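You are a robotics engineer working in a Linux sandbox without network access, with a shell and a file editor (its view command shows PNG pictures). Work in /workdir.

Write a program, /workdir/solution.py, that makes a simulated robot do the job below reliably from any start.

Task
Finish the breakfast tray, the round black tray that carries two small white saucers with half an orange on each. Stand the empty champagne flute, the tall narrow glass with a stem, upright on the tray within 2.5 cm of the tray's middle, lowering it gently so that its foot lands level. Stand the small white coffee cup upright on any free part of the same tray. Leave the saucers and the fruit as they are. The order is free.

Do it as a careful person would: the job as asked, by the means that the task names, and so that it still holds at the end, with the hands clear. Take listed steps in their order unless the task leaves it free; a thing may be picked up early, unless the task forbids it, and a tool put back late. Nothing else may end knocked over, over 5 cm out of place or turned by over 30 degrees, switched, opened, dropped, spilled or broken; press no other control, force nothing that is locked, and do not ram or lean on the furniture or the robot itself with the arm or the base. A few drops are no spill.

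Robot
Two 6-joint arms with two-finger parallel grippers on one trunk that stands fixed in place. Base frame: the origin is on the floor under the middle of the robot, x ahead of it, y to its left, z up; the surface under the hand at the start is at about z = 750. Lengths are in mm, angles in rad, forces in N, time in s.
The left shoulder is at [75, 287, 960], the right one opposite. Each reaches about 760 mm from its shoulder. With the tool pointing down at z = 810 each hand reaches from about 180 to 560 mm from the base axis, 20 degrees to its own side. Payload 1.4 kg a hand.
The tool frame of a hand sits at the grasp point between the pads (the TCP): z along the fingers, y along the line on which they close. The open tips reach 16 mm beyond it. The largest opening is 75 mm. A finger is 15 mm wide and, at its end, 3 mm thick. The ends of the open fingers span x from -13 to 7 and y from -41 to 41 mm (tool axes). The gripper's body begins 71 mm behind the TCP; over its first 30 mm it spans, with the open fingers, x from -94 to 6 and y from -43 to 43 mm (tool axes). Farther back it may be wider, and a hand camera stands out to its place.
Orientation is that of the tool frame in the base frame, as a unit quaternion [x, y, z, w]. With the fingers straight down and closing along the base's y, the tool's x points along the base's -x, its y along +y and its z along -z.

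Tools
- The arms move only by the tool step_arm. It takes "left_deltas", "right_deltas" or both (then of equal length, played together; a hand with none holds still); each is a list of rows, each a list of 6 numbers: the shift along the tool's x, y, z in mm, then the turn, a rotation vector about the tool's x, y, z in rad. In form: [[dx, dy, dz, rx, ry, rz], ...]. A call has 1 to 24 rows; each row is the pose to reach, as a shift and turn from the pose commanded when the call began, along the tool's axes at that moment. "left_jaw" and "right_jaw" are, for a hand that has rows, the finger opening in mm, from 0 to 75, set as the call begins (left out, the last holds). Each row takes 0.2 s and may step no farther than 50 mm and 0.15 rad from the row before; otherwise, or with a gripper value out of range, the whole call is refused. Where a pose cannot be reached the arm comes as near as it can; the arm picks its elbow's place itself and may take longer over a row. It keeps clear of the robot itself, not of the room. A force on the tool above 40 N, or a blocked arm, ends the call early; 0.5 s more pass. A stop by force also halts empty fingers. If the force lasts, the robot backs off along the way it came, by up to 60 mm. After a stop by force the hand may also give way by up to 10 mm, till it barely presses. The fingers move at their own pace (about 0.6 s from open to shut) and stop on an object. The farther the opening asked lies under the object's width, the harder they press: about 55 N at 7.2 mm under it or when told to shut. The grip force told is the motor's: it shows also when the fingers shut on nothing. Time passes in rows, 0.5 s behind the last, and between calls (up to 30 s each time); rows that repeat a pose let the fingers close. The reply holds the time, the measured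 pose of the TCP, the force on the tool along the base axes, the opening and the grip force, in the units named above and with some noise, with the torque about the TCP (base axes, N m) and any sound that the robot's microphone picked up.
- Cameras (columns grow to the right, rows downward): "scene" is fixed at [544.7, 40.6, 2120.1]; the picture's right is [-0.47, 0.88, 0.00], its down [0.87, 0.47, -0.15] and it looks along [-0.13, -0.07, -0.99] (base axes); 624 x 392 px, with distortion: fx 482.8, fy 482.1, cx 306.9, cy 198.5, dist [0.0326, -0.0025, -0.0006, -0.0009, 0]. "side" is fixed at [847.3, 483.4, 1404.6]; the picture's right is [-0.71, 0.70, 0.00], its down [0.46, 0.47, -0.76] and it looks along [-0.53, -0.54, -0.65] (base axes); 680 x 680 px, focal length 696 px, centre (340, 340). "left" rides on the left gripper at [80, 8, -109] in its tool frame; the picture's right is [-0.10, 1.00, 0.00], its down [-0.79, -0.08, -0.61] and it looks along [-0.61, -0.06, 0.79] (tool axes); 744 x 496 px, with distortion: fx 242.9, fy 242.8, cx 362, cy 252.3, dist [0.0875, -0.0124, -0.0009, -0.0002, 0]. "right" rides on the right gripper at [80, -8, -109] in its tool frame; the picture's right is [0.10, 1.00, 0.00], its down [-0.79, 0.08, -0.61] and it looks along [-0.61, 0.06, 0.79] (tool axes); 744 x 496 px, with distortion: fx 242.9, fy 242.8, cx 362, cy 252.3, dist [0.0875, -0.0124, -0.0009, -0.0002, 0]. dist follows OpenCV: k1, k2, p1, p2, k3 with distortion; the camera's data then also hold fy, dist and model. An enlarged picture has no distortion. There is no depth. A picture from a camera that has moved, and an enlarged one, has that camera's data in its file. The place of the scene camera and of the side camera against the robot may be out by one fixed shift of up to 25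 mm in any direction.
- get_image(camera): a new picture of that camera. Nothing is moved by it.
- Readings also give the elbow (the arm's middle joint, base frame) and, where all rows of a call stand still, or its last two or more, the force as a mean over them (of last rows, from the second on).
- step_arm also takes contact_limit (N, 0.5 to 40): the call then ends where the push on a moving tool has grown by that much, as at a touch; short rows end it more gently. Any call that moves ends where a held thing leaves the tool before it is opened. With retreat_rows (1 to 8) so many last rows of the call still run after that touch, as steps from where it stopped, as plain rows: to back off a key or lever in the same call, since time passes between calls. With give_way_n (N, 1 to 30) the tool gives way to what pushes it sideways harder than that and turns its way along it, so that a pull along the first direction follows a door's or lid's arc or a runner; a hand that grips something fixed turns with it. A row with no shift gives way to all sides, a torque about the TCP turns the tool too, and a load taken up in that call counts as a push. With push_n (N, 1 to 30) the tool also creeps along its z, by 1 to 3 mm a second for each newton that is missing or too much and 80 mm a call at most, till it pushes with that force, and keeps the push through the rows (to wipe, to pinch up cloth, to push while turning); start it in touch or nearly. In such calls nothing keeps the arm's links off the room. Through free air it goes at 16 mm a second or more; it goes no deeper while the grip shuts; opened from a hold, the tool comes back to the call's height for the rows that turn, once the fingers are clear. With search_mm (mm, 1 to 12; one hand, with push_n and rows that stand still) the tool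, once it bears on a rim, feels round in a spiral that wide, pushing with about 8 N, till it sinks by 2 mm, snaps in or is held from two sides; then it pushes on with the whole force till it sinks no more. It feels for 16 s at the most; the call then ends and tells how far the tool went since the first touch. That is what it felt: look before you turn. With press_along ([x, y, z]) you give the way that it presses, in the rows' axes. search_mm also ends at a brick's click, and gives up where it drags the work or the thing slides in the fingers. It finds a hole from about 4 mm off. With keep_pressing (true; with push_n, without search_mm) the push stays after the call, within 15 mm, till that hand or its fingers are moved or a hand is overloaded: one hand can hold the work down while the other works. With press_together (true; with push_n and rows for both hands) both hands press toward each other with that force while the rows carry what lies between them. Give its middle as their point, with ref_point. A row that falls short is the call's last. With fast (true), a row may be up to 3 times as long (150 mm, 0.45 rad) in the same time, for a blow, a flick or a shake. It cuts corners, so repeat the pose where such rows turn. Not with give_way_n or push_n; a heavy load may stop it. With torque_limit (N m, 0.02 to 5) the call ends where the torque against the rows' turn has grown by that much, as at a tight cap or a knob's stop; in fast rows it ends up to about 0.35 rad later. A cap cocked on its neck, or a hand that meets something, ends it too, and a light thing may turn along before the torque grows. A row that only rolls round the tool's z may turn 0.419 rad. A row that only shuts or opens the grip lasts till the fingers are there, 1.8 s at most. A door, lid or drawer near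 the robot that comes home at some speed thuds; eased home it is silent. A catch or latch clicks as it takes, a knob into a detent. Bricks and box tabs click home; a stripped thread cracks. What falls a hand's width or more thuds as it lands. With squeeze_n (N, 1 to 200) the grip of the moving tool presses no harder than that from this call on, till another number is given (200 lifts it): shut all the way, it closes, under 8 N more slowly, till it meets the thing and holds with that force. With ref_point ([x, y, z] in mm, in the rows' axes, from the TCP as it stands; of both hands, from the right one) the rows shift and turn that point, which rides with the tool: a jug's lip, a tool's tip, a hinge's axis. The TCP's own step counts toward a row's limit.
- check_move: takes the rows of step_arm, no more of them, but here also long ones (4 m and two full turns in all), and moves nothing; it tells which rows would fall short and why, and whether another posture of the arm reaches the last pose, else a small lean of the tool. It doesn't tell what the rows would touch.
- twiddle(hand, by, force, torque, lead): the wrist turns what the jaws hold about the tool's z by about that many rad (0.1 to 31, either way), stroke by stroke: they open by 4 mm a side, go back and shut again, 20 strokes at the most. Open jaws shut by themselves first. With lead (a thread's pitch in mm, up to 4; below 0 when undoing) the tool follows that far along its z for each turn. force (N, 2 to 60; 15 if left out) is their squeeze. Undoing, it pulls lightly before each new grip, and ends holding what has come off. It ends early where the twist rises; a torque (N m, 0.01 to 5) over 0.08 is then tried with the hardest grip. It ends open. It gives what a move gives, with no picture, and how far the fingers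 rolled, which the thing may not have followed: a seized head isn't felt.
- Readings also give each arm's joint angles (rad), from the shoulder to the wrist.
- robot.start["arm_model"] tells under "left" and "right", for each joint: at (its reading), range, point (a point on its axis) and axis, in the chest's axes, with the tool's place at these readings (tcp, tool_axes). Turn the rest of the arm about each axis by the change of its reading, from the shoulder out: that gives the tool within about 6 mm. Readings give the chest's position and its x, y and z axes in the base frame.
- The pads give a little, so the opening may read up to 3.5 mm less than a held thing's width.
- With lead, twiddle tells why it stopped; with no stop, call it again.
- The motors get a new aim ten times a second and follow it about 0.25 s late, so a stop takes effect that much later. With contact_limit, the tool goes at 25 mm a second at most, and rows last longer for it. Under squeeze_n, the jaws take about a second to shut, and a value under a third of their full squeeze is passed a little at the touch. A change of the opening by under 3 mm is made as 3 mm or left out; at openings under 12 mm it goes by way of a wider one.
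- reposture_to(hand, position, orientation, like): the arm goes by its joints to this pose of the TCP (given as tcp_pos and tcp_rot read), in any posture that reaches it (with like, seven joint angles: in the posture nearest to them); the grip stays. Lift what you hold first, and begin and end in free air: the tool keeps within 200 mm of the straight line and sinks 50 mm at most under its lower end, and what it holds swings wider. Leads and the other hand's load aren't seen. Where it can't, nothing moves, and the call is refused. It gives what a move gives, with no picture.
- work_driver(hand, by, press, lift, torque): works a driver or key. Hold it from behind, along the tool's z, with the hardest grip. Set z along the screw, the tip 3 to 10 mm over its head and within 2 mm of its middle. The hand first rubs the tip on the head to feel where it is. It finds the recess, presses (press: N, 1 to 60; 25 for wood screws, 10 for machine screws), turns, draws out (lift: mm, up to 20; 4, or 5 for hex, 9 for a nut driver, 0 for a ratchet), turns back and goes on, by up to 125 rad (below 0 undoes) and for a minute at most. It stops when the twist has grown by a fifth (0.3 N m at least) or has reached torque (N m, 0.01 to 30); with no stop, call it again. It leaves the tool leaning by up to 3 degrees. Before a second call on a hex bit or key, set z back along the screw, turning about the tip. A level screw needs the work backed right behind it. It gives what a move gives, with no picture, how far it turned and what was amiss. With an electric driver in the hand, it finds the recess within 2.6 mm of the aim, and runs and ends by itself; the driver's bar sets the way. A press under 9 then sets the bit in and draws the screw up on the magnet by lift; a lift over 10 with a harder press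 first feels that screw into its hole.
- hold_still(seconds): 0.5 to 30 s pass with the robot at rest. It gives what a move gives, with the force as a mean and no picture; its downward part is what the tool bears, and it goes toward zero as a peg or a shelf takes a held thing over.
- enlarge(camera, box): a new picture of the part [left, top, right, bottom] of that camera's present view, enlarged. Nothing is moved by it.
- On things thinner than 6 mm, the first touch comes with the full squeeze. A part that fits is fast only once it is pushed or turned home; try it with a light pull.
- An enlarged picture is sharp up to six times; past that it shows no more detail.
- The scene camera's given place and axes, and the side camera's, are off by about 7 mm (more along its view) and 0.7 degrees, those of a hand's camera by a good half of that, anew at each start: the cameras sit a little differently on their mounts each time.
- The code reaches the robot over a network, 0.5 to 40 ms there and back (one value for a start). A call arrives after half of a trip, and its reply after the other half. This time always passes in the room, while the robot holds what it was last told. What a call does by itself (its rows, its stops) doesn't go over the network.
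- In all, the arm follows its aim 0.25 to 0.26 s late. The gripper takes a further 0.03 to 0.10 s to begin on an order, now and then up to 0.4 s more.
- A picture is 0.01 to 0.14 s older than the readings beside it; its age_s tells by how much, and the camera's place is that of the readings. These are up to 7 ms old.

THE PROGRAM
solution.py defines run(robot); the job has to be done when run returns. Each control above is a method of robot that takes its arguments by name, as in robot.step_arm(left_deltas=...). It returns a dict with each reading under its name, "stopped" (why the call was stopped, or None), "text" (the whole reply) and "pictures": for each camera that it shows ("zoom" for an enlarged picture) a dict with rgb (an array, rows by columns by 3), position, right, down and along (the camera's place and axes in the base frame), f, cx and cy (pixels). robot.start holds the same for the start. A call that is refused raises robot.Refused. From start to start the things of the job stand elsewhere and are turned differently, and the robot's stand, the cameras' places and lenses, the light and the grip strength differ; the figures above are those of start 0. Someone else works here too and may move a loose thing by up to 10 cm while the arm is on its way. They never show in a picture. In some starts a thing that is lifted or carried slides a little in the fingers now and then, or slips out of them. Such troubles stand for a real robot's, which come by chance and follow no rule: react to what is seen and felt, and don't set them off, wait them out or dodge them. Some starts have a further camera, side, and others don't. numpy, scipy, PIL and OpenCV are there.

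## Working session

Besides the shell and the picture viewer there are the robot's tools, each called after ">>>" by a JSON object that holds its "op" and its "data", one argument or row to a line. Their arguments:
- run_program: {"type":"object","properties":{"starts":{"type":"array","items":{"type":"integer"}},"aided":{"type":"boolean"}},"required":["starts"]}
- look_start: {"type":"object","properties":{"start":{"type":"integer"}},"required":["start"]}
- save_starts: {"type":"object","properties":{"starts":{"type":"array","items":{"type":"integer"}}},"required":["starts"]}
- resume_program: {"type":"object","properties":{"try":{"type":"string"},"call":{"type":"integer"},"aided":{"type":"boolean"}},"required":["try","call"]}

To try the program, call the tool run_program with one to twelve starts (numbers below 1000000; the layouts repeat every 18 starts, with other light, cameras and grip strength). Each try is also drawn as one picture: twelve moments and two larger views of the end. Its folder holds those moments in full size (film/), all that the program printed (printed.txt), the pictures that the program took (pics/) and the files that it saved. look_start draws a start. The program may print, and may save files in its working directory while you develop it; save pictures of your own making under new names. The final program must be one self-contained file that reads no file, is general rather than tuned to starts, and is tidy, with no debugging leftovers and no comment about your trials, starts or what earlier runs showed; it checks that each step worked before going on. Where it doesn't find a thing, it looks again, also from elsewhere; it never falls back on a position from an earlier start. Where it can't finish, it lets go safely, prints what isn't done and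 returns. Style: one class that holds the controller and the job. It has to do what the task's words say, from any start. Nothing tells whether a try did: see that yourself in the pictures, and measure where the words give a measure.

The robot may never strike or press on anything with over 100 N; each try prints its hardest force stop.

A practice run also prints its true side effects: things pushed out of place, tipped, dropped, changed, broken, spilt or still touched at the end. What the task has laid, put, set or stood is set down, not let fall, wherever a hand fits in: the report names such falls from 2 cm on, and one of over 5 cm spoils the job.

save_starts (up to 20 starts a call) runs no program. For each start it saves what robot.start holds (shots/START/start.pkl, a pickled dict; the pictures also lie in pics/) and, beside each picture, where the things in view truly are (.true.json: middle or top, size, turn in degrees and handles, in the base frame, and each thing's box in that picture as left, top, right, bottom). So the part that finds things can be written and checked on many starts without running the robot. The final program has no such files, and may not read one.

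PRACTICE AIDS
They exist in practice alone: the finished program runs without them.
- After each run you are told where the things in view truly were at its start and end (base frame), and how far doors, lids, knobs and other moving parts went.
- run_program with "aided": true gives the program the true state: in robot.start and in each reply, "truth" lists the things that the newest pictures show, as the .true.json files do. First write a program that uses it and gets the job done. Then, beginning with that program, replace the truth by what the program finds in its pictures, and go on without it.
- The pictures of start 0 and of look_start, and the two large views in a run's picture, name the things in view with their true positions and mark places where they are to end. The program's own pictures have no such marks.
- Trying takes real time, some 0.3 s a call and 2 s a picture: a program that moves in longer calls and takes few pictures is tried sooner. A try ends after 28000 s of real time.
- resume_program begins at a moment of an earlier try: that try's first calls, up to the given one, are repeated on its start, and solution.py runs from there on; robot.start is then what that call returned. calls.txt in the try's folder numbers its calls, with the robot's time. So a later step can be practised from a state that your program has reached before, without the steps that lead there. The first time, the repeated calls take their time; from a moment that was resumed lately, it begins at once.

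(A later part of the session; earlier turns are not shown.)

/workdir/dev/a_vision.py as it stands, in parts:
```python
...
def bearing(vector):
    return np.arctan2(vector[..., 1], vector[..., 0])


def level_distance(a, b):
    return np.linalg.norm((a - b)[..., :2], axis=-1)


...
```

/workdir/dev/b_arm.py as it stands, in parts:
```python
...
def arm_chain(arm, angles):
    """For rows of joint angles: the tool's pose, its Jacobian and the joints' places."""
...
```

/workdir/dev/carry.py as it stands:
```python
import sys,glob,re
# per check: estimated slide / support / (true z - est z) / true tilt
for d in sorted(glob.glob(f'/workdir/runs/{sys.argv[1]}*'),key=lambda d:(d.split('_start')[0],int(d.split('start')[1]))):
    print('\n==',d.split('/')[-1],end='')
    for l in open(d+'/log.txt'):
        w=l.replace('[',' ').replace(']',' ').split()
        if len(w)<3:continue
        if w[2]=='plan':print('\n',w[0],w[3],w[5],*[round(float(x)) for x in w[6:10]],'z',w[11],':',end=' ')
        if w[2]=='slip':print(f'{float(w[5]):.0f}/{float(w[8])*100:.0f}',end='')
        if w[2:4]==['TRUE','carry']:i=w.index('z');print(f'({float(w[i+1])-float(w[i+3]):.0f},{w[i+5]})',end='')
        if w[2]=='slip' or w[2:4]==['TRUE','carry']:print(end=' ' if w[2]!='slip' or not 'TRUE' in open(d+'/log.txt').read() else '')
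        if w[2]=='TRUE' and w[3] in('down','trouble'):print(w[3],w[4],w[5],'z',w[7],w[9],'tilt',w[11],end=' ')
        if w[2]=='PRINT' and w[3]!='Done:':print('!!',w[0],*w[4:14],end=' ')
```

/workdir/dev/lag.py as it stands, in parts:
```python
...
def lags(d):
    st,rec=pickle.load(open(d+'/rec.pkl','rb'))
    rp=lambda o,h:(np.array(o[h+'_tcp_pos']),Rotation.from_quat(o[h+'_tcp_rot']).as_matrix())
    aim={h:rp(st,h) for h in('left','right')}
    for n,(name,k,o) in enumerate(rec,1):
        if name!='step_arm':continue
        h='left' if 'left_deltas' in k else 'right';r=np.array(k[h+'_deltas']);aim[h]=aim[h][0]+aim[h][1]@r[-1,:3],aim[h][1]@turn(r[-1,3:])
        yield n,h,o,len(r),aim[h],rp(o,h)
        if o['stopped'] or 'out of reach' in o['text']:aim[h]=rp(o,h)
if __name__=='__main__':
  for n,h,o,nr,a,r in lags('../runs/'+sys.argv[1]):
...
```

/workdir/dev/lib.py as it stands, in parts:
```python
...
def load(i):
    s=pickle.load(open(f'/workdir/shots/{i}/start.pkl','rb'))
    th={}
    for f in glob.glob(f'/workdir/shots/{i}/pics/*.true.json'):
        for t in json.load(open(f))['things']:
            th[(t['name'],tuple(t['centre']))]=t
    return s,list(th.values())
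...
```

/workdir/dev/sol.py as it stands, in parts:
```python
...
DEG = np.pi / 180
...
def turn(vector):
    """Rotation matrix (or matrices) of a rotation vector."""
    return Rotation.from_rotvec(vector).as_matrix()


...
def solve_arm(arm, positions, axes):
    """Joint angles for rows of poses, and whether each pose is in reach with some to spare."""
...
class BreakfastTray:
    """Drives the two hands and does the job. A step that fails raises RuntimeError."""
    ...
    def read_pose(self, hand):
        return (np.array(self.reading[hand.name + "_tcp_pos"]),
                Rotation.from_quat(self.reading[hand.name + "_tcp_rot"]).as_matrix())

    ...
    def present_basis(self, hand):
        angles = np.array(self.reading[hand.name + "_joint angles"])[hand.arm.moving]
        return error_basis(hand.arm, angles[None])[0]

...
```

>>> {"op": "run_program", "data": {
  "starts": [32,29,22,25,26,28,30,31,33,35,36,37],
  "aided": true
}}

```text
start 32: the program ran to its end; ended at 146 s after 152 calls; force stops 0; side effects: none; picture: runs/012_start32/film.png
truly, at the start (base frame, mm): champagne flute middle [492.0, -225.0, 852.0], turned 135.0 degrees; round tray middle [580.0, 50.0, 762.0], turned 180.0 degrees; coffee cup middle [375.0, -242.0, 779.0], turned 129.0 degrees; orange half middle [580.0, 155.0, 774.0], turned 180.0 degrees; saucer middle [580.0, 155.0, 756.0], turned 180.0 degrees; orange half middle [580.0, -55.0, 774.0], turned 180.0 degrees; saucer middle [580.0, -55.0, 756.0], turned 180.0 degrees
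truly, at the end (base frame, mm): champagne flute middle [587.0, 50.0, 856.0], turned -172.0 degrees; round tray middle [580.0, 50.0, 762.0], turned 180.0 degrees; coffee cup middle [472.0, 36.0, 783.0], turned 178.0 degrees
Done: the champagne flute stands in its place on the tray.
Done: the coffee cup stands in its place on the tray.

start 29: the program ran to its end; ended at 176 s after 191 calls; force stops 0; side effects: none; picture: runs/012_start29/film.png
truly, at the start (base frame, mm): champagne flute middle [683.0, -214.0, 852.0], turned -126.0 degrees; round tray middle [580.0, 50.0, 762.0], turned 180.0 degrees; coffee cup middle [349.0, -181.0, 779.0], turned -103.0 degrees; orange half middle [580.0, 155.0, 774.0], turned 180.0 degrees; saucer middle [580.0, 155.0, 756.0], turned 180.0 degrees; orange half middle [580.0, -55.0, 774.0], turned 180.0 degrees; saucer middle [580.0, -55.0, 756.0], turned 180.0 degrees
truly, at the end (base frame, mm): champagne flute middle [583.0, 51.0, 856.0], turned -102.0 degrees; round tray middle [580.0, 50.0, 762.0], turned 180.0 degrees; coffee cup middle [475.0, 51.0, 783.0], turned -142.0 degrees
Setback: the coffee cup is not where it was seen.
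Done: the champagne flute stands in its place on the tray.
Done: the coffee cup stands in its place on the tray.

start 22: the program ran to its end; ended at 241 s after 465 calls; force stops 0; side effects: none; picture: runs/012_start22/film.png
truly, at the start (base frame, mm): champagne flute middle [389.0, -207.0, 852.0], turned -18.0 degrees; round tray middle [480.0, 100.0, 762.0], turned 180.0 degrees; coffee cup middle [235.0, -26.0, 779.0], turned -75.0 degrees; orange half middle [480.0, 205.0, 774.0], turned 180.0 degrees; saucer middle [480.0, 205.0, 756.0], turned 180.0 degrees; orange half middle [480.0, -5.0, 774.0], turned 180.0 degrees; saucer middle [480.0, -5.0, 756.0], turned 180.0 degrees
truly, at the end (base frame, mm): champagne flute middle [484.0, 102.0, 856.0], turned 35.0 degrees; round tray middle [480.0, 100.0, 762.0], turned 180.0 degrees; coffee cup middle [390.0, 89.0, 783.0], turned -49.0 degrees; orange half middle [480.0, 205.0, 774.0], turned 180.0 degrees; saucer middle [480.0, 205.0, 756.0], turned 180.0 degrees
Setback: the champagne flute has slid in the fingers.
Setback: the champagne flute has slid in the fingers.
Done: the champagne flute stands in its place on the tray.
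Done: the coffee cup stands in its place on the tray.

start 25: the program ran to its end; ended at 153 s after 156 calls; force stops 0; side effects: none; picture: runs/012_start25/film.png
truly, at the start (base frame, mm): champagne flute middle [525.0, -214.0, 852.0], turned -83.0 degrees; round tray middle [530.0, 100.0, 762.0], turned 180.0 degrees; coffee cup middle [355.0, -173.0, 779.0], turned 155.0 degrees; orange half middle [530.0, -5.0, 774.0], turned 180.0 degrees; saucer middle [530.0, -5.0, 756.0], turned 180.0 degrees; orange half middle [530.0, 205.0, 774.0], turned 180.0 degrees; saucer middle [530.0, 205.0, 756.0], turned 180.0 degrees
truly, at the end (base frame, mm): champagne flute middle [538.0, 103.0, 856.0], turned -52.0 degrees; round tray middle [530.0, 100.0, 762.0], turned 180.0 degrees; coffee cup middle [423.0, 91.0, 783.0], turned 172.0 degrees; orange half middle [530.0, 205.0, 774.0], turned 180.0 degrees
Done: the champagne flute stands in its place on the tray.
Done: the coffee cup stands in its place on the tray.

start 26: the program ran to its end; ended at 180 s after 216 calls; force stops 0; side effects: none; picture: runs/012_start26/film.png
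truly, at the start (base frame, mm): champagne flute middle [617.0, -267.0, 852.0], turned 177.0 degrees; round tray middle [580.0, 50.0, 762.0], turned 180.0 degrees; coffee cup middle [455.0, -256.0, 779.0], turned 139.0 degrees; orange half middle [580.0, -55.0, 774.0], turned 180.0 degrees; orange half middle [580.0, 155.0, 774.0], turned 180.0 degrees; saucer middle [580.0, -55.0, 756.0], turned 180.0 degrees; saucer middle [580.0, 155.0, 756.0], turned 180.0 degrees
truly, at the end (base frame, mm): champagne flute middle [588.0, 51.0, 856.0], turned -151.0 degrees; round tray middle [580.0, 50.0, 762.0], turned 180.0 degrees; coffee cup middle [473.0, 35.0, 783.0], turned -179.0 degrees
Setback: the coffee cup is not where it was seen.
Setback: the right hand falls short.
Done: the champagne flute stands in its place on the tray.
Done: the coffee cup stands in its place on the tray.

start 28: the program ran to its end; ended at 158 s after 159 calls; force stops 0; side effects: none; picture: runs/012_start28/film.png
truly, at the start (base frame, mm): champagne flute middle [593.0, -133.0, 852.0], turned -48.0 degrees; round tray middle [530.0, 100.0, 762.0], turned 180.0 degrees; coffee cup middle [378.0, -202.0, 779.0], turned 47.0 degrees; orange half middle [530.0, 205.0, 774.0], turned 180.0 degrees; saucer middle [530.0, 205.0, 756.0], turned 180.0 degrees; orange half middle [530.0, -5.0, 774.0], turned 180.0 degrees; saucer middle [530.0, -5.0, 756.0], turned 180.0 degrees
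truly, at the end (base frame, mm): champagne flute middle [537.0, 101.0, 856.0], turned -25.0 degrees; round tray middle [530.0, 100.0, 762.0], turned 180.0 degrees; coffee cup middle [439.0, 111.0, 783.0], turned 49.0 degrees
Done: the champagne flute stands in its place on the tray.
Done: the coffee cup stands in its place on the tray.

start 30: the program ran to its end; ended at 156 s after 215 calls; force stops 0; side effects: none; picture: runs/012_start30/film.png
truly, at the start (base frame, mm): champagne flute middle [600.0, -123.0, 852.0], turned 178.0 degrees; round tray middle [580.0, 150.0, 762.0], turned 180.0 degrees; coffee cup middle [450.0, -140.0, 779.0], turned -164.0 degrees; orange half middle [580.0, 255.0, 774.0], turned 180.0 degrees; orange half middle [580.0, 45.0, 774.0], turned 180.0 degrees; saucer middle [580.0, 255.0, 756.0], turned 180.0 degrees; saucer middle [580.0, 45.0, 756.0], turned 180.0 degrees
truly, at the end (base frame, mm): champagne flute middle [584.0, 150.0, 856.0], turned -169.0 degrees; round tray middle [580.0, 150.0, 762.0], turned 180.0 degrees; coffee cup middle [476.0, 130.0, 783.0], turned -137.0 degrees
Done: the champagne flute stands in its place on the tray.
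Done: the coffee cup stands in its place on the tray.

start 31: the program ran to its end; ended at 150 s after 153 calls; force stops 0; side effects: none; picture: runs/012_start31/film.png
truly, at the start (base frame, mm): champagne flute middle [602.0, -168.0, 852.0], turned 100.0 degrees; round tray middle [530.0, 100.0, 762.0], turned 180.0 degrees; coffee cup middle [434.0, -179.0, 779.0], turned 178.0 degrees; orange half middle [530.0, -5.0, 774.0], turned 180.0 degrees; orange half middle [530.0, 205.0, 774.0], turned 180.0 degrees; saucer middle [530.0, -5.0, 756.0], turned 180.0 degrees; saucer middle [530.0, 205.0, 756.0], turned 180.0 degrees
truly, at the end (base frame, mm): champagne flute middle [538.0, 103.0, 856.0], turned 127.0 degrees; round tray middle [530.0, 100.0, 762.0], turned 180.0 degrees; coffee cup middle [425.0, 98.0, 783.0], turned -131.0 degrees; orange half middle [530.0, 205.0, 774.0], turned 180.0 degrees; saucer middle [530.0, 205.0, 756.0], turned 180.0 degrees
Done: the champagne flute stands in its place on the tray.
Done: the coffee cup stands in its place on the tray.

start 33: the program ran to its end; ended at 285 s after 304 calls; force stops 0; side effects: none; picture: runs/012_start33/film.png
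truly, at the start (base frame, mm): champagne flute middle [497.0, -132.0, 852.0], turned 122.0 degrees; round tray middle [480.0, 100.0, 762.0], turned 180.0 degrees; coffee cup middle [302.0, -198.0, 779.0], turned -115.0 degrees; orange half middle [480.0, 205.0, 774.0], turned 180.0 degrees; orange half middle [480.0, -5.0, 774.0], turned 180.0 degrees; saucer middle [480.0, 205.0, 756.0], turned 180.0 degrees; saucer middle [480.0, -5.0, 756.0], turned 180.0 degrees
truly, at the end (base frame, mm): champagne flute middle [487.0, 104.0, 856.0], turned 149.0 degrees; round tray middle [480.0, 100.0, 762.0], turned 180.0 degrees; coffee cup middle [378.0, 105.0, 783.0], turned -133.0 degrees; orange half middle [480.0, 205.0, 774.0], turned 180.0 degrees; saucer middle [480.0, 205.0, 756.0], turned 180.0 degrees
Setback: the coffee cup is not where it was seen.
Setback: the coffee cup has slid in the fingers.
Setback: the champagne flute has slid in the fingers.
Done: the champagne flute stands in its place on the tray.
Done: the coffee cup stands in its place on the tray.

start 35: the program ran to its end; ended at 215 s after 255 calls; force stops 0; side effects: bar tray was pushed out of place; picture: runs/012_start35/film.png
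truly, at the start (base frame, mm): champagne flute middle [517.0, -238.0, 852.0], turned 1.0 degrees; round tray middle [480.0, 50.0, 762.0], turned 180.0 degrees; coffee cup middle [245.0, -255.0, 779.0], turned 165.0 degrees; orange half middle [480.0, 155.0, 774.0], turned 180.0 degrees; saucer middle [480.0, 155.0, 756.0], turned 180.0 degrees; orange half middle [480.0, -55.0, 774.0], turned 180.0 degrees; saucer middle [480.0, -55.0, 756.0], turned 180.0 degrees
truly, at the end (base frame, mm): champagne flute middle [423.0, 86.0, 856.0], turned 39.0 degrees; round tray middle [415.0, 88.0, 762.0], turned 177.0 degrees; coffee cup middle [308.0, 90.0, 783.0], turned -149.0 degrees; orange half middle [422.0, 192.0, 774.0], turned 177.0 degrees; saucer middle [421.0, 193.0, 756.0], turned 177.0 degrees
Done: the champagne flute stands in its place on the tray.
Done: the coffee cup stands in its place on the tray.

start 36: the program ran to its end; ended at 150 s after 176 calls; force stops 0; side effects: none; picture: runs/012_start36/film.png
truly, at the start (base frame, mm): champagne flute middle [421.0, -202.0, 852.0], turned -179.0 degrees; round tray middle [480.0, 50.0, 762.0], turned 180.0 degrees; coffee cup middle [282.0, -207.0, 779.0], turned -138.0 degrees; orange half middle [480.0, -55.0, 774.0], turned 180.0 degrees; orange half middle [480.0, 155.0, 774.0], turned 180.0 degrees; saucer middle [480.0, -55.0, 756.0], turned 180.0 degrees; saucer middle [480.0, 155.0, 756.0], turned 180.0 degrees
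truly, at the end (base frame, mm): champagne flute middle [486.0, 51.0, 856.0], turned -169.0 degrees; round tray middle [480.0, 50.0, 762.0], turned 180.0 degrees; coffee cup middle [372.0, 36.0, 783.0], turned 178.0 degrees
Done: the champagne flute stands in its place on the tray.
Done: the coffee cup stands in its place on the tray.

start 37: the program ran to its end; ended at 176 s after 172 calls; force stops 0; side effects: none; picture: runs/012_start37/film.png
truly, at the start (base frame, mm): champagne flute middle [444.0, -128.0, 852.0], turned -136.0 degrees; round tray middle [480.0, 150.0, 762.0], turned 180.0 degrees; coffee cup middle [336.0, -140.0, 779.0], turned -95.0 degrees; orange half middle [480.0, 45.0, 774.0], turned 180.0 degrees; saucer middle [480.0, 45.0, 756.0], turned 180.0 degrees; orange half middle [480.0, 255.0, 774.0], turned 180.0 degrees; saucer middle [480.0, 255.0, 756.0], turned 180.0 degrees
truly, at the end (base frame, mm): champagne flute middle [487.0, 151.0, 856.0], turned -134.0 degrees; round tray middle [480.0, 150.0, 762.0], turned 180.0 degrees; coffee cup middle [372.0, 145.0, 783.0], turned -143.0 degrees; orange half middle [480.0, 255.0, 774.0], turned 180.0 degrees; saucer middle [480.0, 255.0, 756.0], turned 180.0 degrees
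Setback: the coffee cup is not where it was seen.
Done: the champagne flute stands in its place on the tray.
Done: the coffee cup stands in its place on the tray.
```

```bash
cd /workdir/dev; python3 carry.py 012_start35; echo; grep -n -B12 -A6 "truth round tray" ../runs/012_start35/log.txt | tail -n +9 | cut -c1-200 | head -90; grep " plan " ../runs/012_start35/log.txt; grep -B8 -A3 "falls short" ../runs/012_start26/log.txt | cut -c1-260
```

```text
== 012_start35
 79 right cup 76 -23 27 13 z 37.50 : -0/64(-1,1) -0/68(-2,2) -2/72(-1,2) -2/70(-2,3) -2/73(-1,3) -2/68(0,3) -2/68(1,3) -2/69(0,2) down -109. -5. z 4.00 3.77 tilt 3 
 131 right flute 25 6 39 13 z 37.50 : -3/72(1,3) -2/73(1,1) -2/74(0,2) -3/70(3,1) -2/69(1,0) -3/68(2,1) -3/65(0,1) -4/74(1,3) -4/72(1,1) -3/76(1,1) -3/78(1,1) -2/78(1,0) down 69. -36. z 4.50 3.57 tilt 1 
 200 left flute 25 -32 -33 13 z 37.50 : -2/78(0,3) -1/78(0,1) -2/78(1,0) -1/72(1,1) -1/67(1,1) -5/73(1,1) -5/76(-0,1) down 5. -2. z 4.50 4.34 tilt 2 
--
128-161 113.6 foot 1.00 -4.00 0.82
129-161 113.6 slip [ 0.7 4.5 -2.4] [0. 0.2] 0.69
130-161 113.6 TRUE carry [ 158. -172.] z 38.50 est 37.91 tilt 0 est 0.33 w 49.30 21.10
131-162 115.0 truth champagne flute (680.0, -80.0, 892.0) 1 21.00
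132-163 115.0 foot 1.00 -4.00 0.82
133-163 115.0 slip [-0.8 6.2 -3. ] [-1.3 -0.2] 0.68
134-163 115.0 TRUE carry [ 200. -130.] z 39.50 est 37.58 tilt 1 est 1.60 w 48.30 24.20
135-164 115.9 truth champagne flute (675.0, -75.0, 888.0) 1 22.00
136-165 115.9 foot 0.00 -5.00 0.85
137-165 115.9 slip [ 0.1 5.3 -3.4] [-0.4 0.3] 0.65
138-165 115.9 TRUE carry [ 195. -125.] z 35.50 est 35.33 tilt 1 est 0.84 w 48.30 24.50
139-166 118.2 truth champagne flute (580.0, -32.0, 872.0) 3 29.00
140:166 118.2 truth round tray (416.0, 88.0, 762.0) 0 177.00
141-166 118.2 truth coffee cup (309.0, 90.0, 783.0) 0 -149.00
142-167 118.2 foot 2.00 -3.00 0.88
143-167 118.2 slip [ 2. -0. -3.5] [-0.2 0. ] 0.74
144-167 118.2 TRUE carry [ 164. -120.] z 19.50 est 18.67 tilt 3 est 2.51 w 48.30 24.00
145-168 119.2 truth champagne flute (567.0, 1.0, 894.0) 1 32.00
146:168 119.2 truth round tray (415.0, 88.0, 762.0) 0 177.00
147-168 119.2 truth coffee cup (308.0, 90.0, 783.0) 0 -149.00
148-169 119.2 foot 2.00 -6.00 1.00
149-169 119.2 slip [ 1.5 4.5 -4. ] [-0.6 -0. ] 0.72
150-169 119.2 TRUE carry [152. -87.] z 41.50 est 40.47 tilt 1 est 1.02 w 48.30 24.30
151-170 121.2 truth champagne flute (483.0, 47.0, 900.0) 1 38.00
152-171 121.2 foot 2.00 -3.00 1.00
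 79  26.1 plan right coffee cup 76.00 -22.63 26.82 13 z 37.50 [[-221, -311], [-216, -257], [-212, -203], [-207, -150], [-202, -96], [-109, -7], [-102, 0]]
131  81.5 plan right champagne flute 25.00 5.98 38.86 13 z 37.50 [[39, -289], [79, -248], [119, -207], [159, -165], [200, -124], [190, -118], [95, -59], [0, 0]]
200 149.7 plan left champagne flute 25.00 -31.73 -32.68 13 z 37.50 [[71, -36], [69, -31], [55, 2], [0, 0]]
126  92.9 TRUE lowering [-108. -16.] z 4.00 est 6.29 tilt 2 est 0.52 w 65.50 28.40
127  94.0 truth coffee cup (473.0, 34.0, 783.0) 1 -179.00
127  94.0 TRUE lowering [-107. -16.] z 4.00 est 5.77 tilt 1 est 0.62 w 65.50 28.20
128  95.1 truth coffee cup (473.0, 35.0, 783.0) 0 -179.00
128  95.1 TRUE lowering [-107. -15.] z 4.00 est 5.42 tilt 0 est 0.84 w 65.50 28.30
128  95.1 lower [10.1 7.5 4.8 2.3 2.3 1.8 1.4] 10.34 [-1.7, -1.0, 3.0]
128  95.1 TRUE down [-107. -15.] z 4.00 est 5.42 tilt 0 est 0.84 w 65.50 28.30
131 101.5 TEXT step_arm None ["right hand out of reach, approached as far as the arm can: row 8 (row 8: the arm can't take that pose from this posture; short by 20.0 mm and 0.0 rad)"]
131 101.5 PRINT Setback: the right hand falls short.
135 107.0 tray [551.9 40.1 750. ] 0.06 [[ 0.9 -105.1 0. ] [ -0.6 105.1 0. ]]
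136 107.0 find champagne flute [ 590.5 -277.5 750. ] 0.77 324 0.38
137 107.0 find coffee cup [456.5 25. 754. ] 0.95 183 1.00
```

View /workdir/runs/012_start35/film.png

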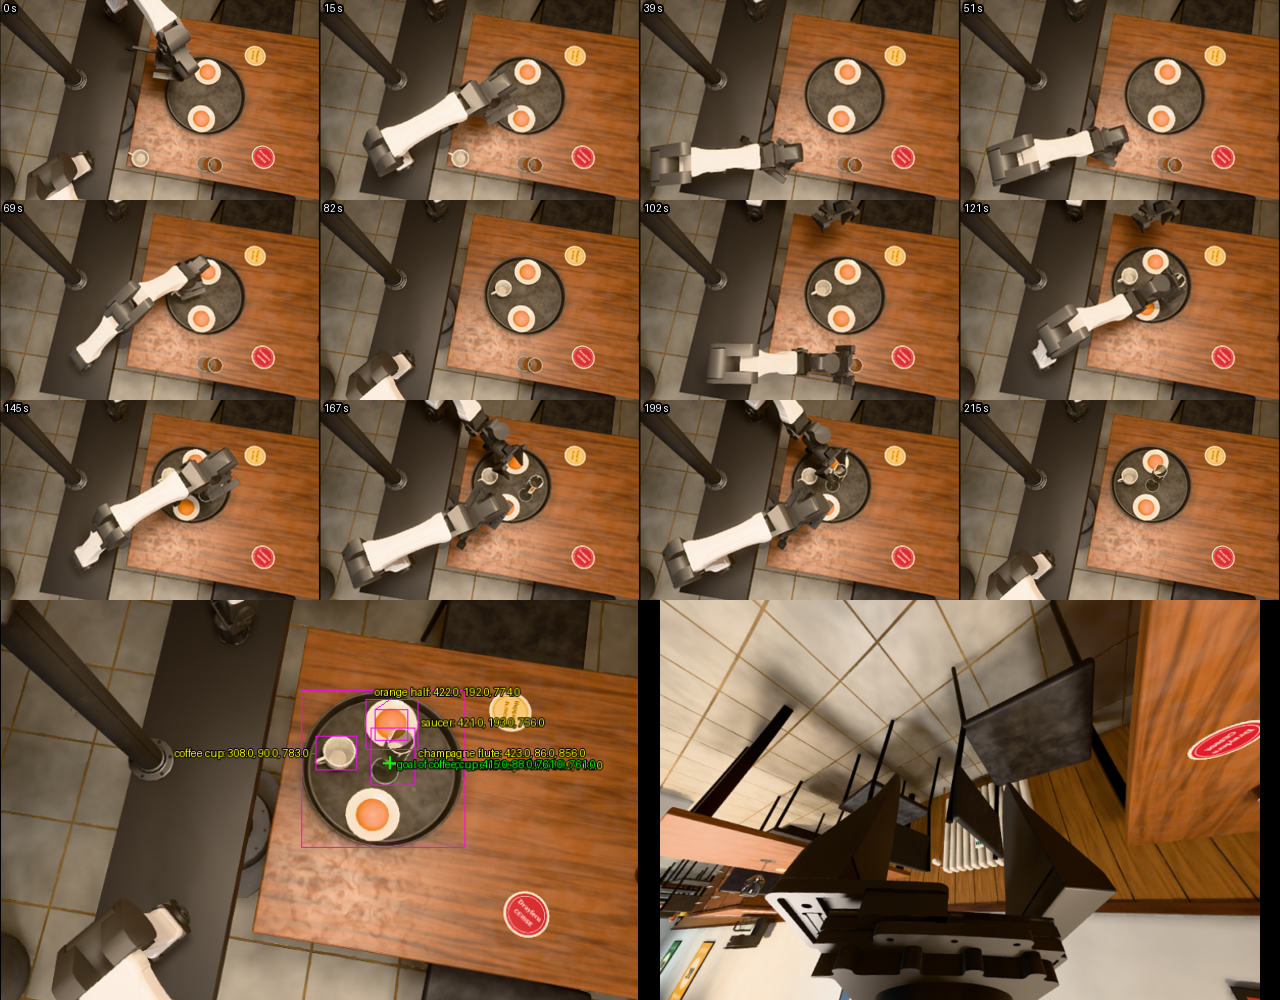

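```bash
cd /workdir/dev; cat > fr.py <<'EOF'
from sol import *
import pickle,glob,sys
def series(d,name='right'):
    s,rec=pickle.load(open(d+'/rec.pkl','rb'))
    j=BreakfastTray(SimpleNamespace(start=s));h=[x for x in j.hands if x.name==name][0]
    aim=h.aim;out=[]
    for i,(n,k,o) in enumerate(rec):
        if n!='step_arm' or name+'_deltas' not in k: continue
        rows=np.array(k[name+'_deltas']);P=aim[0]+rows[:,:3]@aim[1].T;R=aim[1]@turn(rows[:,3:]);aim=P[-1],R[-1]
        j.reading=o;rp=j.read_pose(h)
        if o['stopped'] or 'out of reach' in o['text']: aim=rp
        q,_=solve_arm(h.arm,np.vstack([P,rp[0]]),np.vstack([R,rp[1][None]]))
        out.append(SimpleNamespace(i=i+1,qa=q[:-1],q=q[-1],aim=aim,read=rp,w=o[name+'_width'],raw=np.array(o[name+'_joint angles'])[h.arm.moving]))
    return h,out
if __name__=='__main__':
    import matplotlib;matplotlib.use('Agg');import matplotlib.pyplot as plt
    fig,ax=plt.subplots(2,3,figsize=(14,8))
    for d in sorted(glob.glob('/workdir/runs/012_*')):
        h,o=series(d)
        lag=np.array([x.q-x.qa[-1] for x in o])[1:]/DEG;dq=np.diff([x.q for x in o],axis=0)/DEG
        for k in range(6): ax.flat[k].plot(np.arcsinh(dq[:,k]*2),lag[:,k],'.',ms=3);ax.flat[k].set_ylim(-4,4);ax.flat[k].grid(True)
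    plt.tight_layout();plt.savefig('/tmp/m.png',dpi=80)
EOF
python3 fr.py
```

```text
Traceback (most recent call last):
  File "/workdir/dev/fr.py", line 16, in <module>
    import matplotlib;matplotlib.use('Agg');import matplotlib.pyplot as plt
    ^^^^^^^^^^^^^^^^^
ModuleNotFoundError: No module named 'matplotlib'
```

View /tmp/m.png

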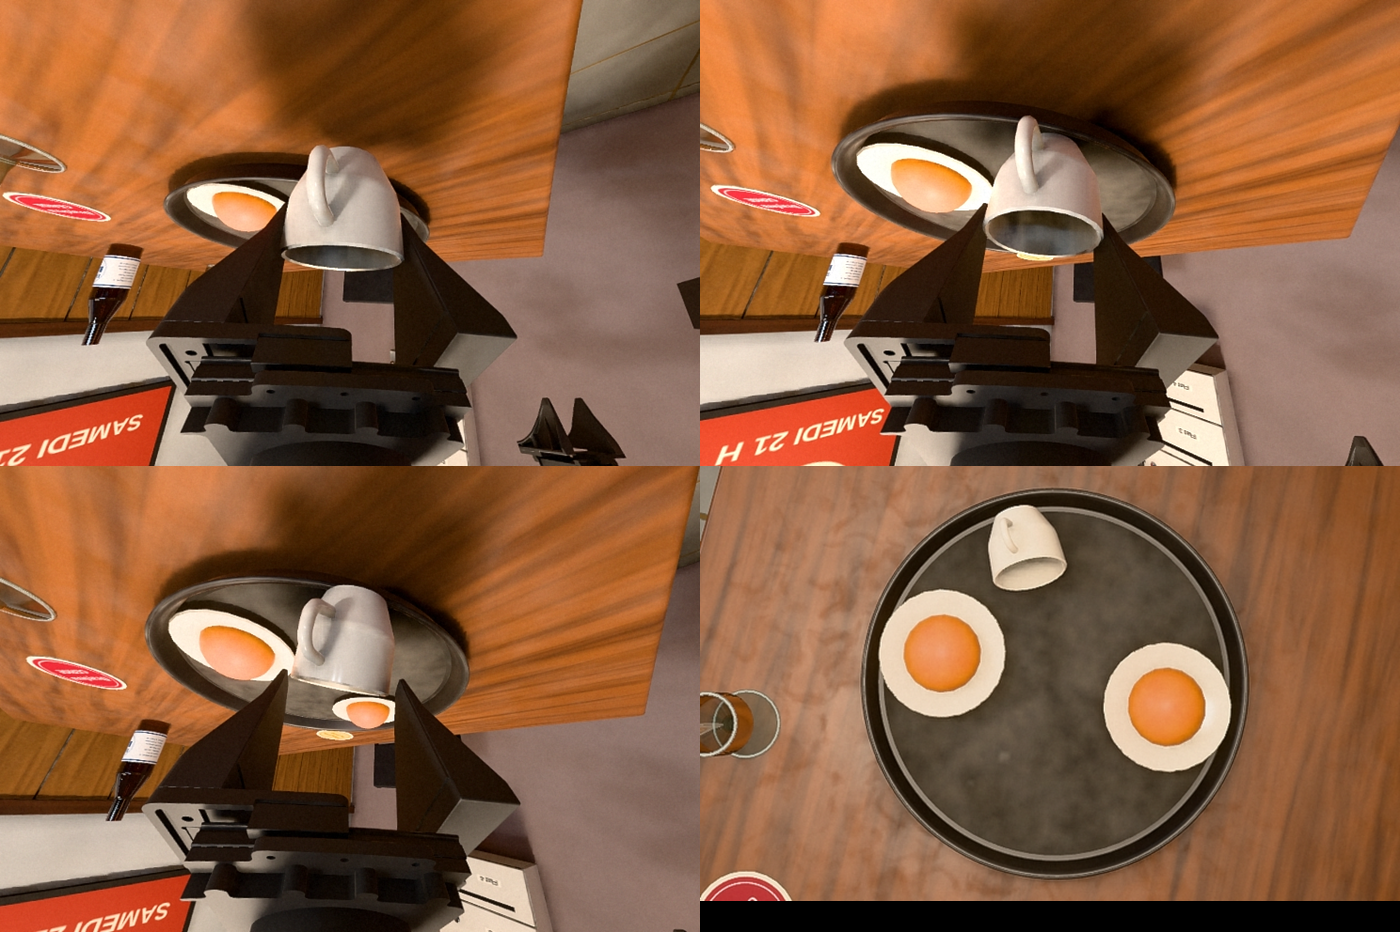

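```bash
cd /workdir/dev; python3 - <<'EOF'
s=open('fr.py').read();open('fr.py','w').write(s[:s.index("if __name__")])
EOF
cat > /tmp/f.py <<'EOF'
from fr import *
np.set_printoptions(precision=2,suppress=True,linewidth=200)
h,o=series('/workdir/runs/012_start35')
for a,b in zip(o,o[1:]):
    if 148<=b.i<=182: print(b.i,len(b.qa),'dq',((b.q-a.q)/DEG).round(1)[:5],'lag',((b.q-b.qa[-1])/DEG),(b.read[0]-b.aim[0]).round())
EOF
PYTHONPATH=. python3 /tmp/f.py
```

```text
Traceback (most recent call last):
  File "/tmp/f.py", line 1, in <module>
    from fr import *
  File "/workdir/dev/fr.py", line 1, in <module>
    from sol import *
  File "/workdir/dev/sol.py", line 14, in <module>
    import cv2
ModuleNotFoundError: No module named 'cv2'
```

```bash
cd /workdir/dev; python3 - < /tmp/f.py
```

```text
148 1 dq [ 0.   0.4 -0.   0.   0.2] lag [ 0.34 -0.32  0.07 -0.17  0.2   0.34] [0. 2. 3.]
149 3 dq [-0.4  3.6 -4.5  0.6 -0.1] lag [ 0.22 -0.49  0.59 -0.87  0.39  0.49] [-1.  1.  3.]
150 1 dq [-0.1  0.2 -0.3  0.6 -0.4] lag [ 0.05 -0.43  0.78 -1.02 -0.    0.43] [-1.  1.  2.]
151 8 dq [-0.   0.  -0.1  0.2  0. ] lag [ 0.05 -0.41  0.67 -0.83  0.03  0.28] [-1.  0.  2.]
152 5 dq [ 0.  -4.6 -2.9 10.9 -0. ] lag [ 0.06  0.74  1.22  0.82 -0.01  0.24] [ -9.  -1. -17.]
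154 3 dq [-0.6 -1.5 -0.6 -0.4 -0.6] lag [0.15 1.06 0.93 1.86 0.07 0.19] [-10.  -0. -21.]
156 4 dq [  3.2   7.7 -11.2   0.6  -0.4] lag [-0.14 -0.32  0.9   1.5   0.08  0.46] [-7. -3. -9.]
158 4 dq [  3.5  11.  -14.1   4.7  -0.6] lag [-0.04  0.06  0.79  0.88  0.39  0.3 ] [-5. -3. -9.]
160 4 dq [  2.3   9.3 -16.1   7.4  -1.8] lag [-0.17 -0.14  0.87  1.26  0.33  0.17] [-6. -4. -9.]
162 4 dq [  2.1  12.3 -21.2   8.4  -1.8] lag [-0.02 -0.41  1.4   0.72  0.5   0.23] [-6. -3. -9.]
164 1 dq [ 0.2 -0.1  0.1  0.8 -1.2] lag [0.05 0.44 0.28 0.98 0.6  0.05] [ -3.  -2. -10.]
166 8 dq [  7.9 -13.9  26.7 -11.1   2.2] lag [-0.71  1.93  0.6   1.52  1.75 -1.37] [ -1. -15. -29.]
168 2 dq [ 2.1 -1.9 -0.2 -0.3 -1.8] lag [-0.06  1.46  0.85  1.41  0.33 -0.55] [ -5.  -5. -26.]
170 7 dq [ 9.2 -9.2 13.4 -4.5  2.5] lag [-0.25  1.07  0.4   1.61 -0.44 -0.16] [ -4.  -5. -18.]
172 2 dq [ 0.8  0.   0.7 -1.3  1.2] lag [-0.02 -0.17  0.18  1.94 -0.03 -0.11] [-4. -4. -6.]
173 2 dq [-0.1  1.1  0.5 -0.8 -0.2] lag [-0.08 -0.37  0.32  1.96 -0.26 -0.05] [-5. -4. -6.]
174 1 dq [ 0.   0.4  0.  -0.3  0.1] lag [-0.1  -0.37  0.55  1.53 -0.31  0.01] [-5. -4. -6.]
176 1 dq [ 0.1  1.1 -0.  -0.5  0.1] lag [ 0.02 -0.22  0.47  1.55 -0.25  0.14] [-5. -3. -7.]
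178 5 dq [-0.1  1.2  0.5 -1.6 -0.1] lag [-0.05 -0.27  0.09  2.07 -0.35  0.12] [-5. -3. -5.]
179 3 dq [-0.   0.3  0.3 -0.7  0. ] lag [-0.08 -0.22  0.16  1.86 -0.34  0.09] [-4. -3. -5.]
180 3 dq [ 0.   0.5  0.  -0.4 -0. ] lag [-0.07 -0.06 -0.    1.95 -0.36  0.12] [-4. -3. -6.]
181 3 dq [ 0.   0.3  0.  -0.4  0.1] lag [-0.03 -0.11 -0.19  2.09 -0.3   0.12] [-4. -2. -5.]
182 3 dq [-0.1  0.3  0.1 -0.3 -0.1] lag [-0.08 -0.1  -0.23  2.28 -0.36  0.14] [-4. -3. -5.]
```

```bash
cd /workdir/dev; cat > /tmp/f.py <<'EOF'
from fr import *
np.set_printoptions(precision=2,suppress=True,linewidth=200)
ALL=[]
for d in sorted(glob.glob('/workdir/runs/01[012]_*')):
    h,o=series(d);ALL.append((d,h,o))
pickle.dump(ALL,open('/tmp/all.pkl','wb'))
for nm,lo,hi in(('flute',44,53),('cup',62,68),('empty',70,80)):
    L=[];
    for d,h,o in ALL:
        lag=np.array([x.q-x.qa[-1] for x in o])[1:]/DEG;dq=np.diff([x.q for x in o],axis=0)/DEG
        m=np.array([lo<x.w<hi and len(x.qa)<10 for x in o[1:]])
        L.append([[lag[m&(s*dq[:,k]>1.0),k].mean() if (m&(s*dq[:,k]>1.0)).any() else np.nan for s in(1,-1)] for k in range(6)])
    L=np.array(L);b=(L[...,1]-L[...,0])/2;c=L.mean(-1)
    print(nm,'half',np.nanmean(b,0),'sd',np.nanstd(b,0),'centre',np.nanmean(c,0),'sd',np.nanstd(c,0))
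EOF
python3 - < /tmp/f.py
```

```text
flute half [0.19 0.67 0.52 0.47 0.24 0.22] sd [0.04 0.19 0.1  0.15 0.12 0.09] centre [ 0.03  0.46  0.54  1.3   0.06 -0.03] sd [0.04 0.17 0.25 0.21 0.12 0.17]
cup half [0.13 0.62 0.36 0.42 0.36 0.31] sd [0.02 0.12 0.21 0.14 0.2  0.05] centre [-0.    0.27  0.44  0.5   0.03  0.03] sd [0.07 0.08 0.18 0.16 0.23 0.01]
empty half [0.19 0.39 0.47 0.41 0.26 0.2 ] sd [0.07 0.11 0.08 0.11 0.19 0.08] centre [ 0.03 -0.07  0.12 -0.05  0.01 -0.02] sd [0.1  0.1  0.12 0.12 0.14 0.07]
```

```bash
cd /workdir/dev; cat > /tmp/f.py <<'EOF'
from fr import *
np.set_printoptions(precision=2,suppress=True,linewidth=200)
ALL=pickle.load(open('/tmp/all.pkl','rb'))
R=[]
for d,h,o in ALL:
    for a,b in zip(o,o[1:]):
        if 44<b.w<68 and level_distance(a.read[0],b.read[0])>25:
            J=arm_chain(h.arm,b.q[None]).jacobian[0]
            R.append((J[2],a.q-a.qa[-1],b.q-b.qa[-1],b.qa[-1]-b.qa[-2],b.q-a.q,b.w<55,level_distance(a.read[0],b.read[0])))
Jz,l0,l1,last,dq,fl,L=map(np.array,zip(*R))
def rep(n,p):
    e=((l1-p)*Jz).sum(1);print(n,len(e),'mean %.1f sd %.1f'%(e.mean(),e.std()),np.percentile(e,[0,1,5,95,99,100]))
rep('keep',l0)
co=[]
for k in range(6):
    m=abs(dq[:,k])>1*DEG;X=np.c_[-Jz[:,k]/1000,-np.sign(last[:,k]),-np.sign(last[:,k])*abs(Jz[:,k])/1000]
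    c=np.linalg.lstsq(X[m,:2],l1[m,k]/DEG,rcond=None)[0];c3=np.linalg.lstsq(X[m],l1[m,k]/DEG,rcond=None)[0];co.append(c)
    print(k,c,(X[m,:2]@c-l1[m,k]/DEG).std().round(2),c3,(X[m]@c3-l1[m,k]/DEG).std().round(2))
co=np.array(co)*DEG;co[[0,4,5],0]=0
full=-Jz/1000*co[:,0]-np.sign(last)*co[:,1]
w=np.minimum(abs(dq)/(0.5*DEG),1)
rep('abs',l0+(full-l0)*w)
rep('0.8',l0+(full-l0)*w*.8)
d=full-l0;rep('dead',l0+w*(d-np.clip(d,-.15*DEG,.15*DEG)))
EOF
python3 - < /tmp/f.py
```

```text
keep 226 mean 0.9 sd 4.4 [-18.94 -15.87  -3.29   6.24  13.24  16.62]
0 [0.   0.17] 0.13 [0.   0.17 0.  ] 0.13
1 [1.04 0.76] 0.26 [1.02 0.01 1.53] 0.21
2 [1.33 0.47] 0.36 [ 1.36 -0.11  1.53] 0.34
3 [6.3  0.43] 0.36 [6.32 0.3  0.86] 0.36
4 [7.06 0.26] 0.29 [7.81 0.22 3.99] 0.29
5 [7.22 0.28] 0.19 [7.75 0.28 2.3 ] 0.19
abs 226 mean 0.0 sd 2.4 [-9.37 -8.08 -3.85  3.02  5.3  13.28]
0.8 226 mean 0.2 sd 2.4 [-11.28  -6.77  -3.55   2.82   4.75  13.22]
dead 226 mean 0.1 sd 2.2 [-10.25  -6.76  -3.17   2.71   4.79  12.38]
```

```bash
cd /workdir/dev; cat >> /tmp/f.py <<'EOF'
SAG=np.array([0,1.03,1.35,6.3,0,0])*DEG/1000;DR=np.array([0,1.55,1.25,0.9,0,0])*DEG/1000;B=np.array([.17,0,0,.3,.26,.28])*DEG
for nm,sg in(('last',np.sign(last)),('dq',np.sign(dq))):
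  full=-Jz*SAG-sg*(B+abs(Jz)*DR)
  for sc in (.5,1,2):
    w=np.minimum(abs(dq)/(sc*DEG),1);d=full-l0
    rep(nm+' abs %s'%sc,l0+d*w);rep('  dead',l0+w*(d-np.clip(d,-.15*DEG,.15*DEG)))
full=-Jz*SAG-np.sign(last)*(B+abs(Jz)*DR);w=np.minimum(abs(dq)/(1*DEG),1);p=l0+(full-l0)*w
e=((l1-p)*Jz).sum(1)
for i in np.argsort(-abs(e))[:8]: print(e[i].round(),fl[i],L[i].round(),'dq',dq[i,1:4]/DEG,'last',last[i,1:4]/DEG,'l0',l0[i,1:4]/DEG,'l1',l1[i,1:4]/DEG,'p',p[i,1:4]/DEG)
EOF
python3 - < /tmp/f.py | tail -20
```

```text
last abs 0.5 226 mean 0.1 sd 2.2 [-8.29 -6.13 -3.34  2.7   5.52 13.89]
  dead 226 mean 0.3 sd 2.0 [-9.18 -4.82 -2.37  2.64  5.39 12.99]
last abs 1 226 mean 0.1 sd 2.2 [-8.29 -6.07 -3.35  2.73  4.48 14.78]
  dead 226 mean 0.4 sd 2.0 [-9.18 -4.86 -2.47  2.72  4.21 13.75]
last abs 2 226 mean 0.2 sd 2.2 [-8.29 -6.09 -3.09  2.81  5.4  14.84]
  dead 226 mean 0.5 sd 2.0 [-9.18 -4.77 -2.44  3.04  5.47 13.91]
dq abs 0.5 226 mean 0.2 sd 2.2 [-8.28 -6.23 -2.7   2.81  5.67 15.61]
  dead 226 mean 0.4 sd 2.0 [-9.17 -4.83 -2.32  2.66  5.28 14.52]
dq abs 1 226 mean 0.2 sd 2.2 [-8.28 -6.07 -3.17  2.8   5.7  15.64]
  dead 226 mean 0.4 sd 2.0 [-9.17 -4.86 -2.46  2.72  5.27 14.52]
dq abs 2 226 mean 0.3 sd 2.2 [-8.29 -6.09 -2.87  2.94  5.4  15.27]
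  dead 226 mean 0.5 sd 2.1 [-9.17 -4.77 -2.41  3.12  5.5  14.29]
15.0 True 30.0 dq [-0.   -1.71 -0.23] last [ 0.64 -1.08  0.25] l0 [1.68 0.81 1.81] l1 [0.48 1.1  1.14] p [1.67 1.16 1.58]
10.0 False 35.0 dq [ 0.23 -2.29 -0.36] last [ 0.49 -0.7  -0.05] l0 [1.09 0.4  0.86] l1 [-0.37  0.53  0.77] p [0.8  0.82 0.94]
-8.0 True 106.0 dq [-13.85  26.72 -11.13] last [-0.53  0.86 -0.36] l0 [0.44 0.28 0.98] l1 [1.93 0.6  1.52] p [1.47 0.04 1.64]
-7.0 True 26.0 dq [-4.11  7.21 -3.46] last [-2.    3.48 -1.63] l0 [1.87 0.71 1.34] l1 [1.87 0.73 1.27] p [1.58 0.04 1.77]
-6.0 True 35.0 dq [-6.56 12.93 -5.69] last [-1.51  2.91 -1.21] l0 [2.13 0.   1.81] l1 [1.87 0.71 1.34] p [1.62 0.04 1.77]
-5.0 True 85.0 dq [ 13.09 -23.87  11.39] last [ 1.19 -2.24  1.06] l0 [-0.37  2.09  0.02] l1 [-0.08  1.56  0.58] p [-0.34  1.18  0.79]
-5.0 True 36.0 dq [ 0.93 -0.19 -0.92] last [ 0.44 -0.34 -0.1 ] l0 [0.69 0.4  1.44] l1 [0.31 1.12 1.06] p [-0.14  0.53  1.72]
4.0 True 46.0 dq [-14.42  29.51 -13.12] last [-3.04  5.49 -2.33] l0 [-0.5   1.03  0.88] l1 [ 1.67 -0.63  1.9 ] p [1.68 0.04 1.65]
```

```bash
cd /workdir/dev; cat > /tmp/f.py <<'EOF'
from fr import *
np.set_printoptions(precision=2,suppress=True,linewidth=200)
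h,o=series('/workdir/runs/012_start26')
print(h.arm.limits.T)
for b in o:
    if 128<=b.i<=134: print(b.i,len(b.qa),b.aim[0],b.read[0],'qa',b.qa[-1],'raw',b.raw,np.arcsin(-b.aim[1][2,2])/DEG,bearing(b.aim[1][:,1])/DEG-90)
b=[x for x in o if x.i==131][0];print(b.qa)
EOF
python3 - < /tmp/f.py; grep -l "out of reach" ../runs/01[012]*/log.txt
```

```text
[[-2.58 -1.54  0.03 -1.54  0.03 -2.06]
 [ 3.02  2.06  3.05  1.54  3.11  2.06]]
128 3 [483.8   42.58 802.26] [483.9  42.1 812.6] qa [0.72 0.98 1.11 0.62 1.82 0.43] raw [0.72 0.96 1.1  0.65 1.82 0.42] 61.89162708471689 13.439557948202832
129 8 [483.8   42.58 802.26] [486.2  43.6 811.8] qa [0.72 0.98 1.11 0.62 1.82 0.43] raw [0.72 0.96 1.1  0.63 1.82 0.42] 61.89162708471689 13.439557948202832
130 7 [464.17  39.22 847.26] [465.4  39.1 839.3] qa [0.74 0.85 1.17 0.7  1.83 0.45] raw [0.74 0.87 1.17 0.69 1.82 0.44] 61.89162708471689 13.439557948202832
131 10 [463.9  38.3 994.2] [463.9  38.3 994.2] qa [0.75 1.05 0.11 1.46 1.84 0.44] raw [0.74 0.99 0.31 1.4  1.83 0.44] 60.994282364642636 13.554066556038848
132 2 [ 443.74   34.28 1027.62] [ 443.6   35.5 1016.3] qa [0.77 0.94 0.26 1.46 1.85 0.46] raw [0.77 0.94 0.31 1.47 1.85 0.47] 60.80586104640974 13.4431852975125
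133 20 [ 329.02 -503.08 1026.86] [ 324.5 -500.4 1027.7] qa [-0.62  0.07  1.57  1.11  1.61 -0.01] raw [-0.62  0.04  1.6   1.1   1.63 -0.01] 67.57812491602677 -35.86444035181501
[[0.74 0.85 1.16 0.72 1.83 0.45]
 [0.74 0.83 1.12 0.76 1.83 0.45]
 [0.74 0.82 1.06 0.83 1.83 0.45]
 [0.75 0.82 0.97 0.92 1.83 0.45]
 [0.75 0.83 0.85 1.04 1.84 0.45]
 [0.75 0.87 0.67 1.17 1.84 0.45]
 [0.75 1.01 0.3  1.41 1.84 0.45]
 [0.75 1.   0.24 1.44 1.84 0.44]
 [0.75 1.06 0.11 1.46 1.84 0.44]
 [0.75 1.05 0.11 1.46 1.84 0.44]]
../runs/012_start26/log.txt
```

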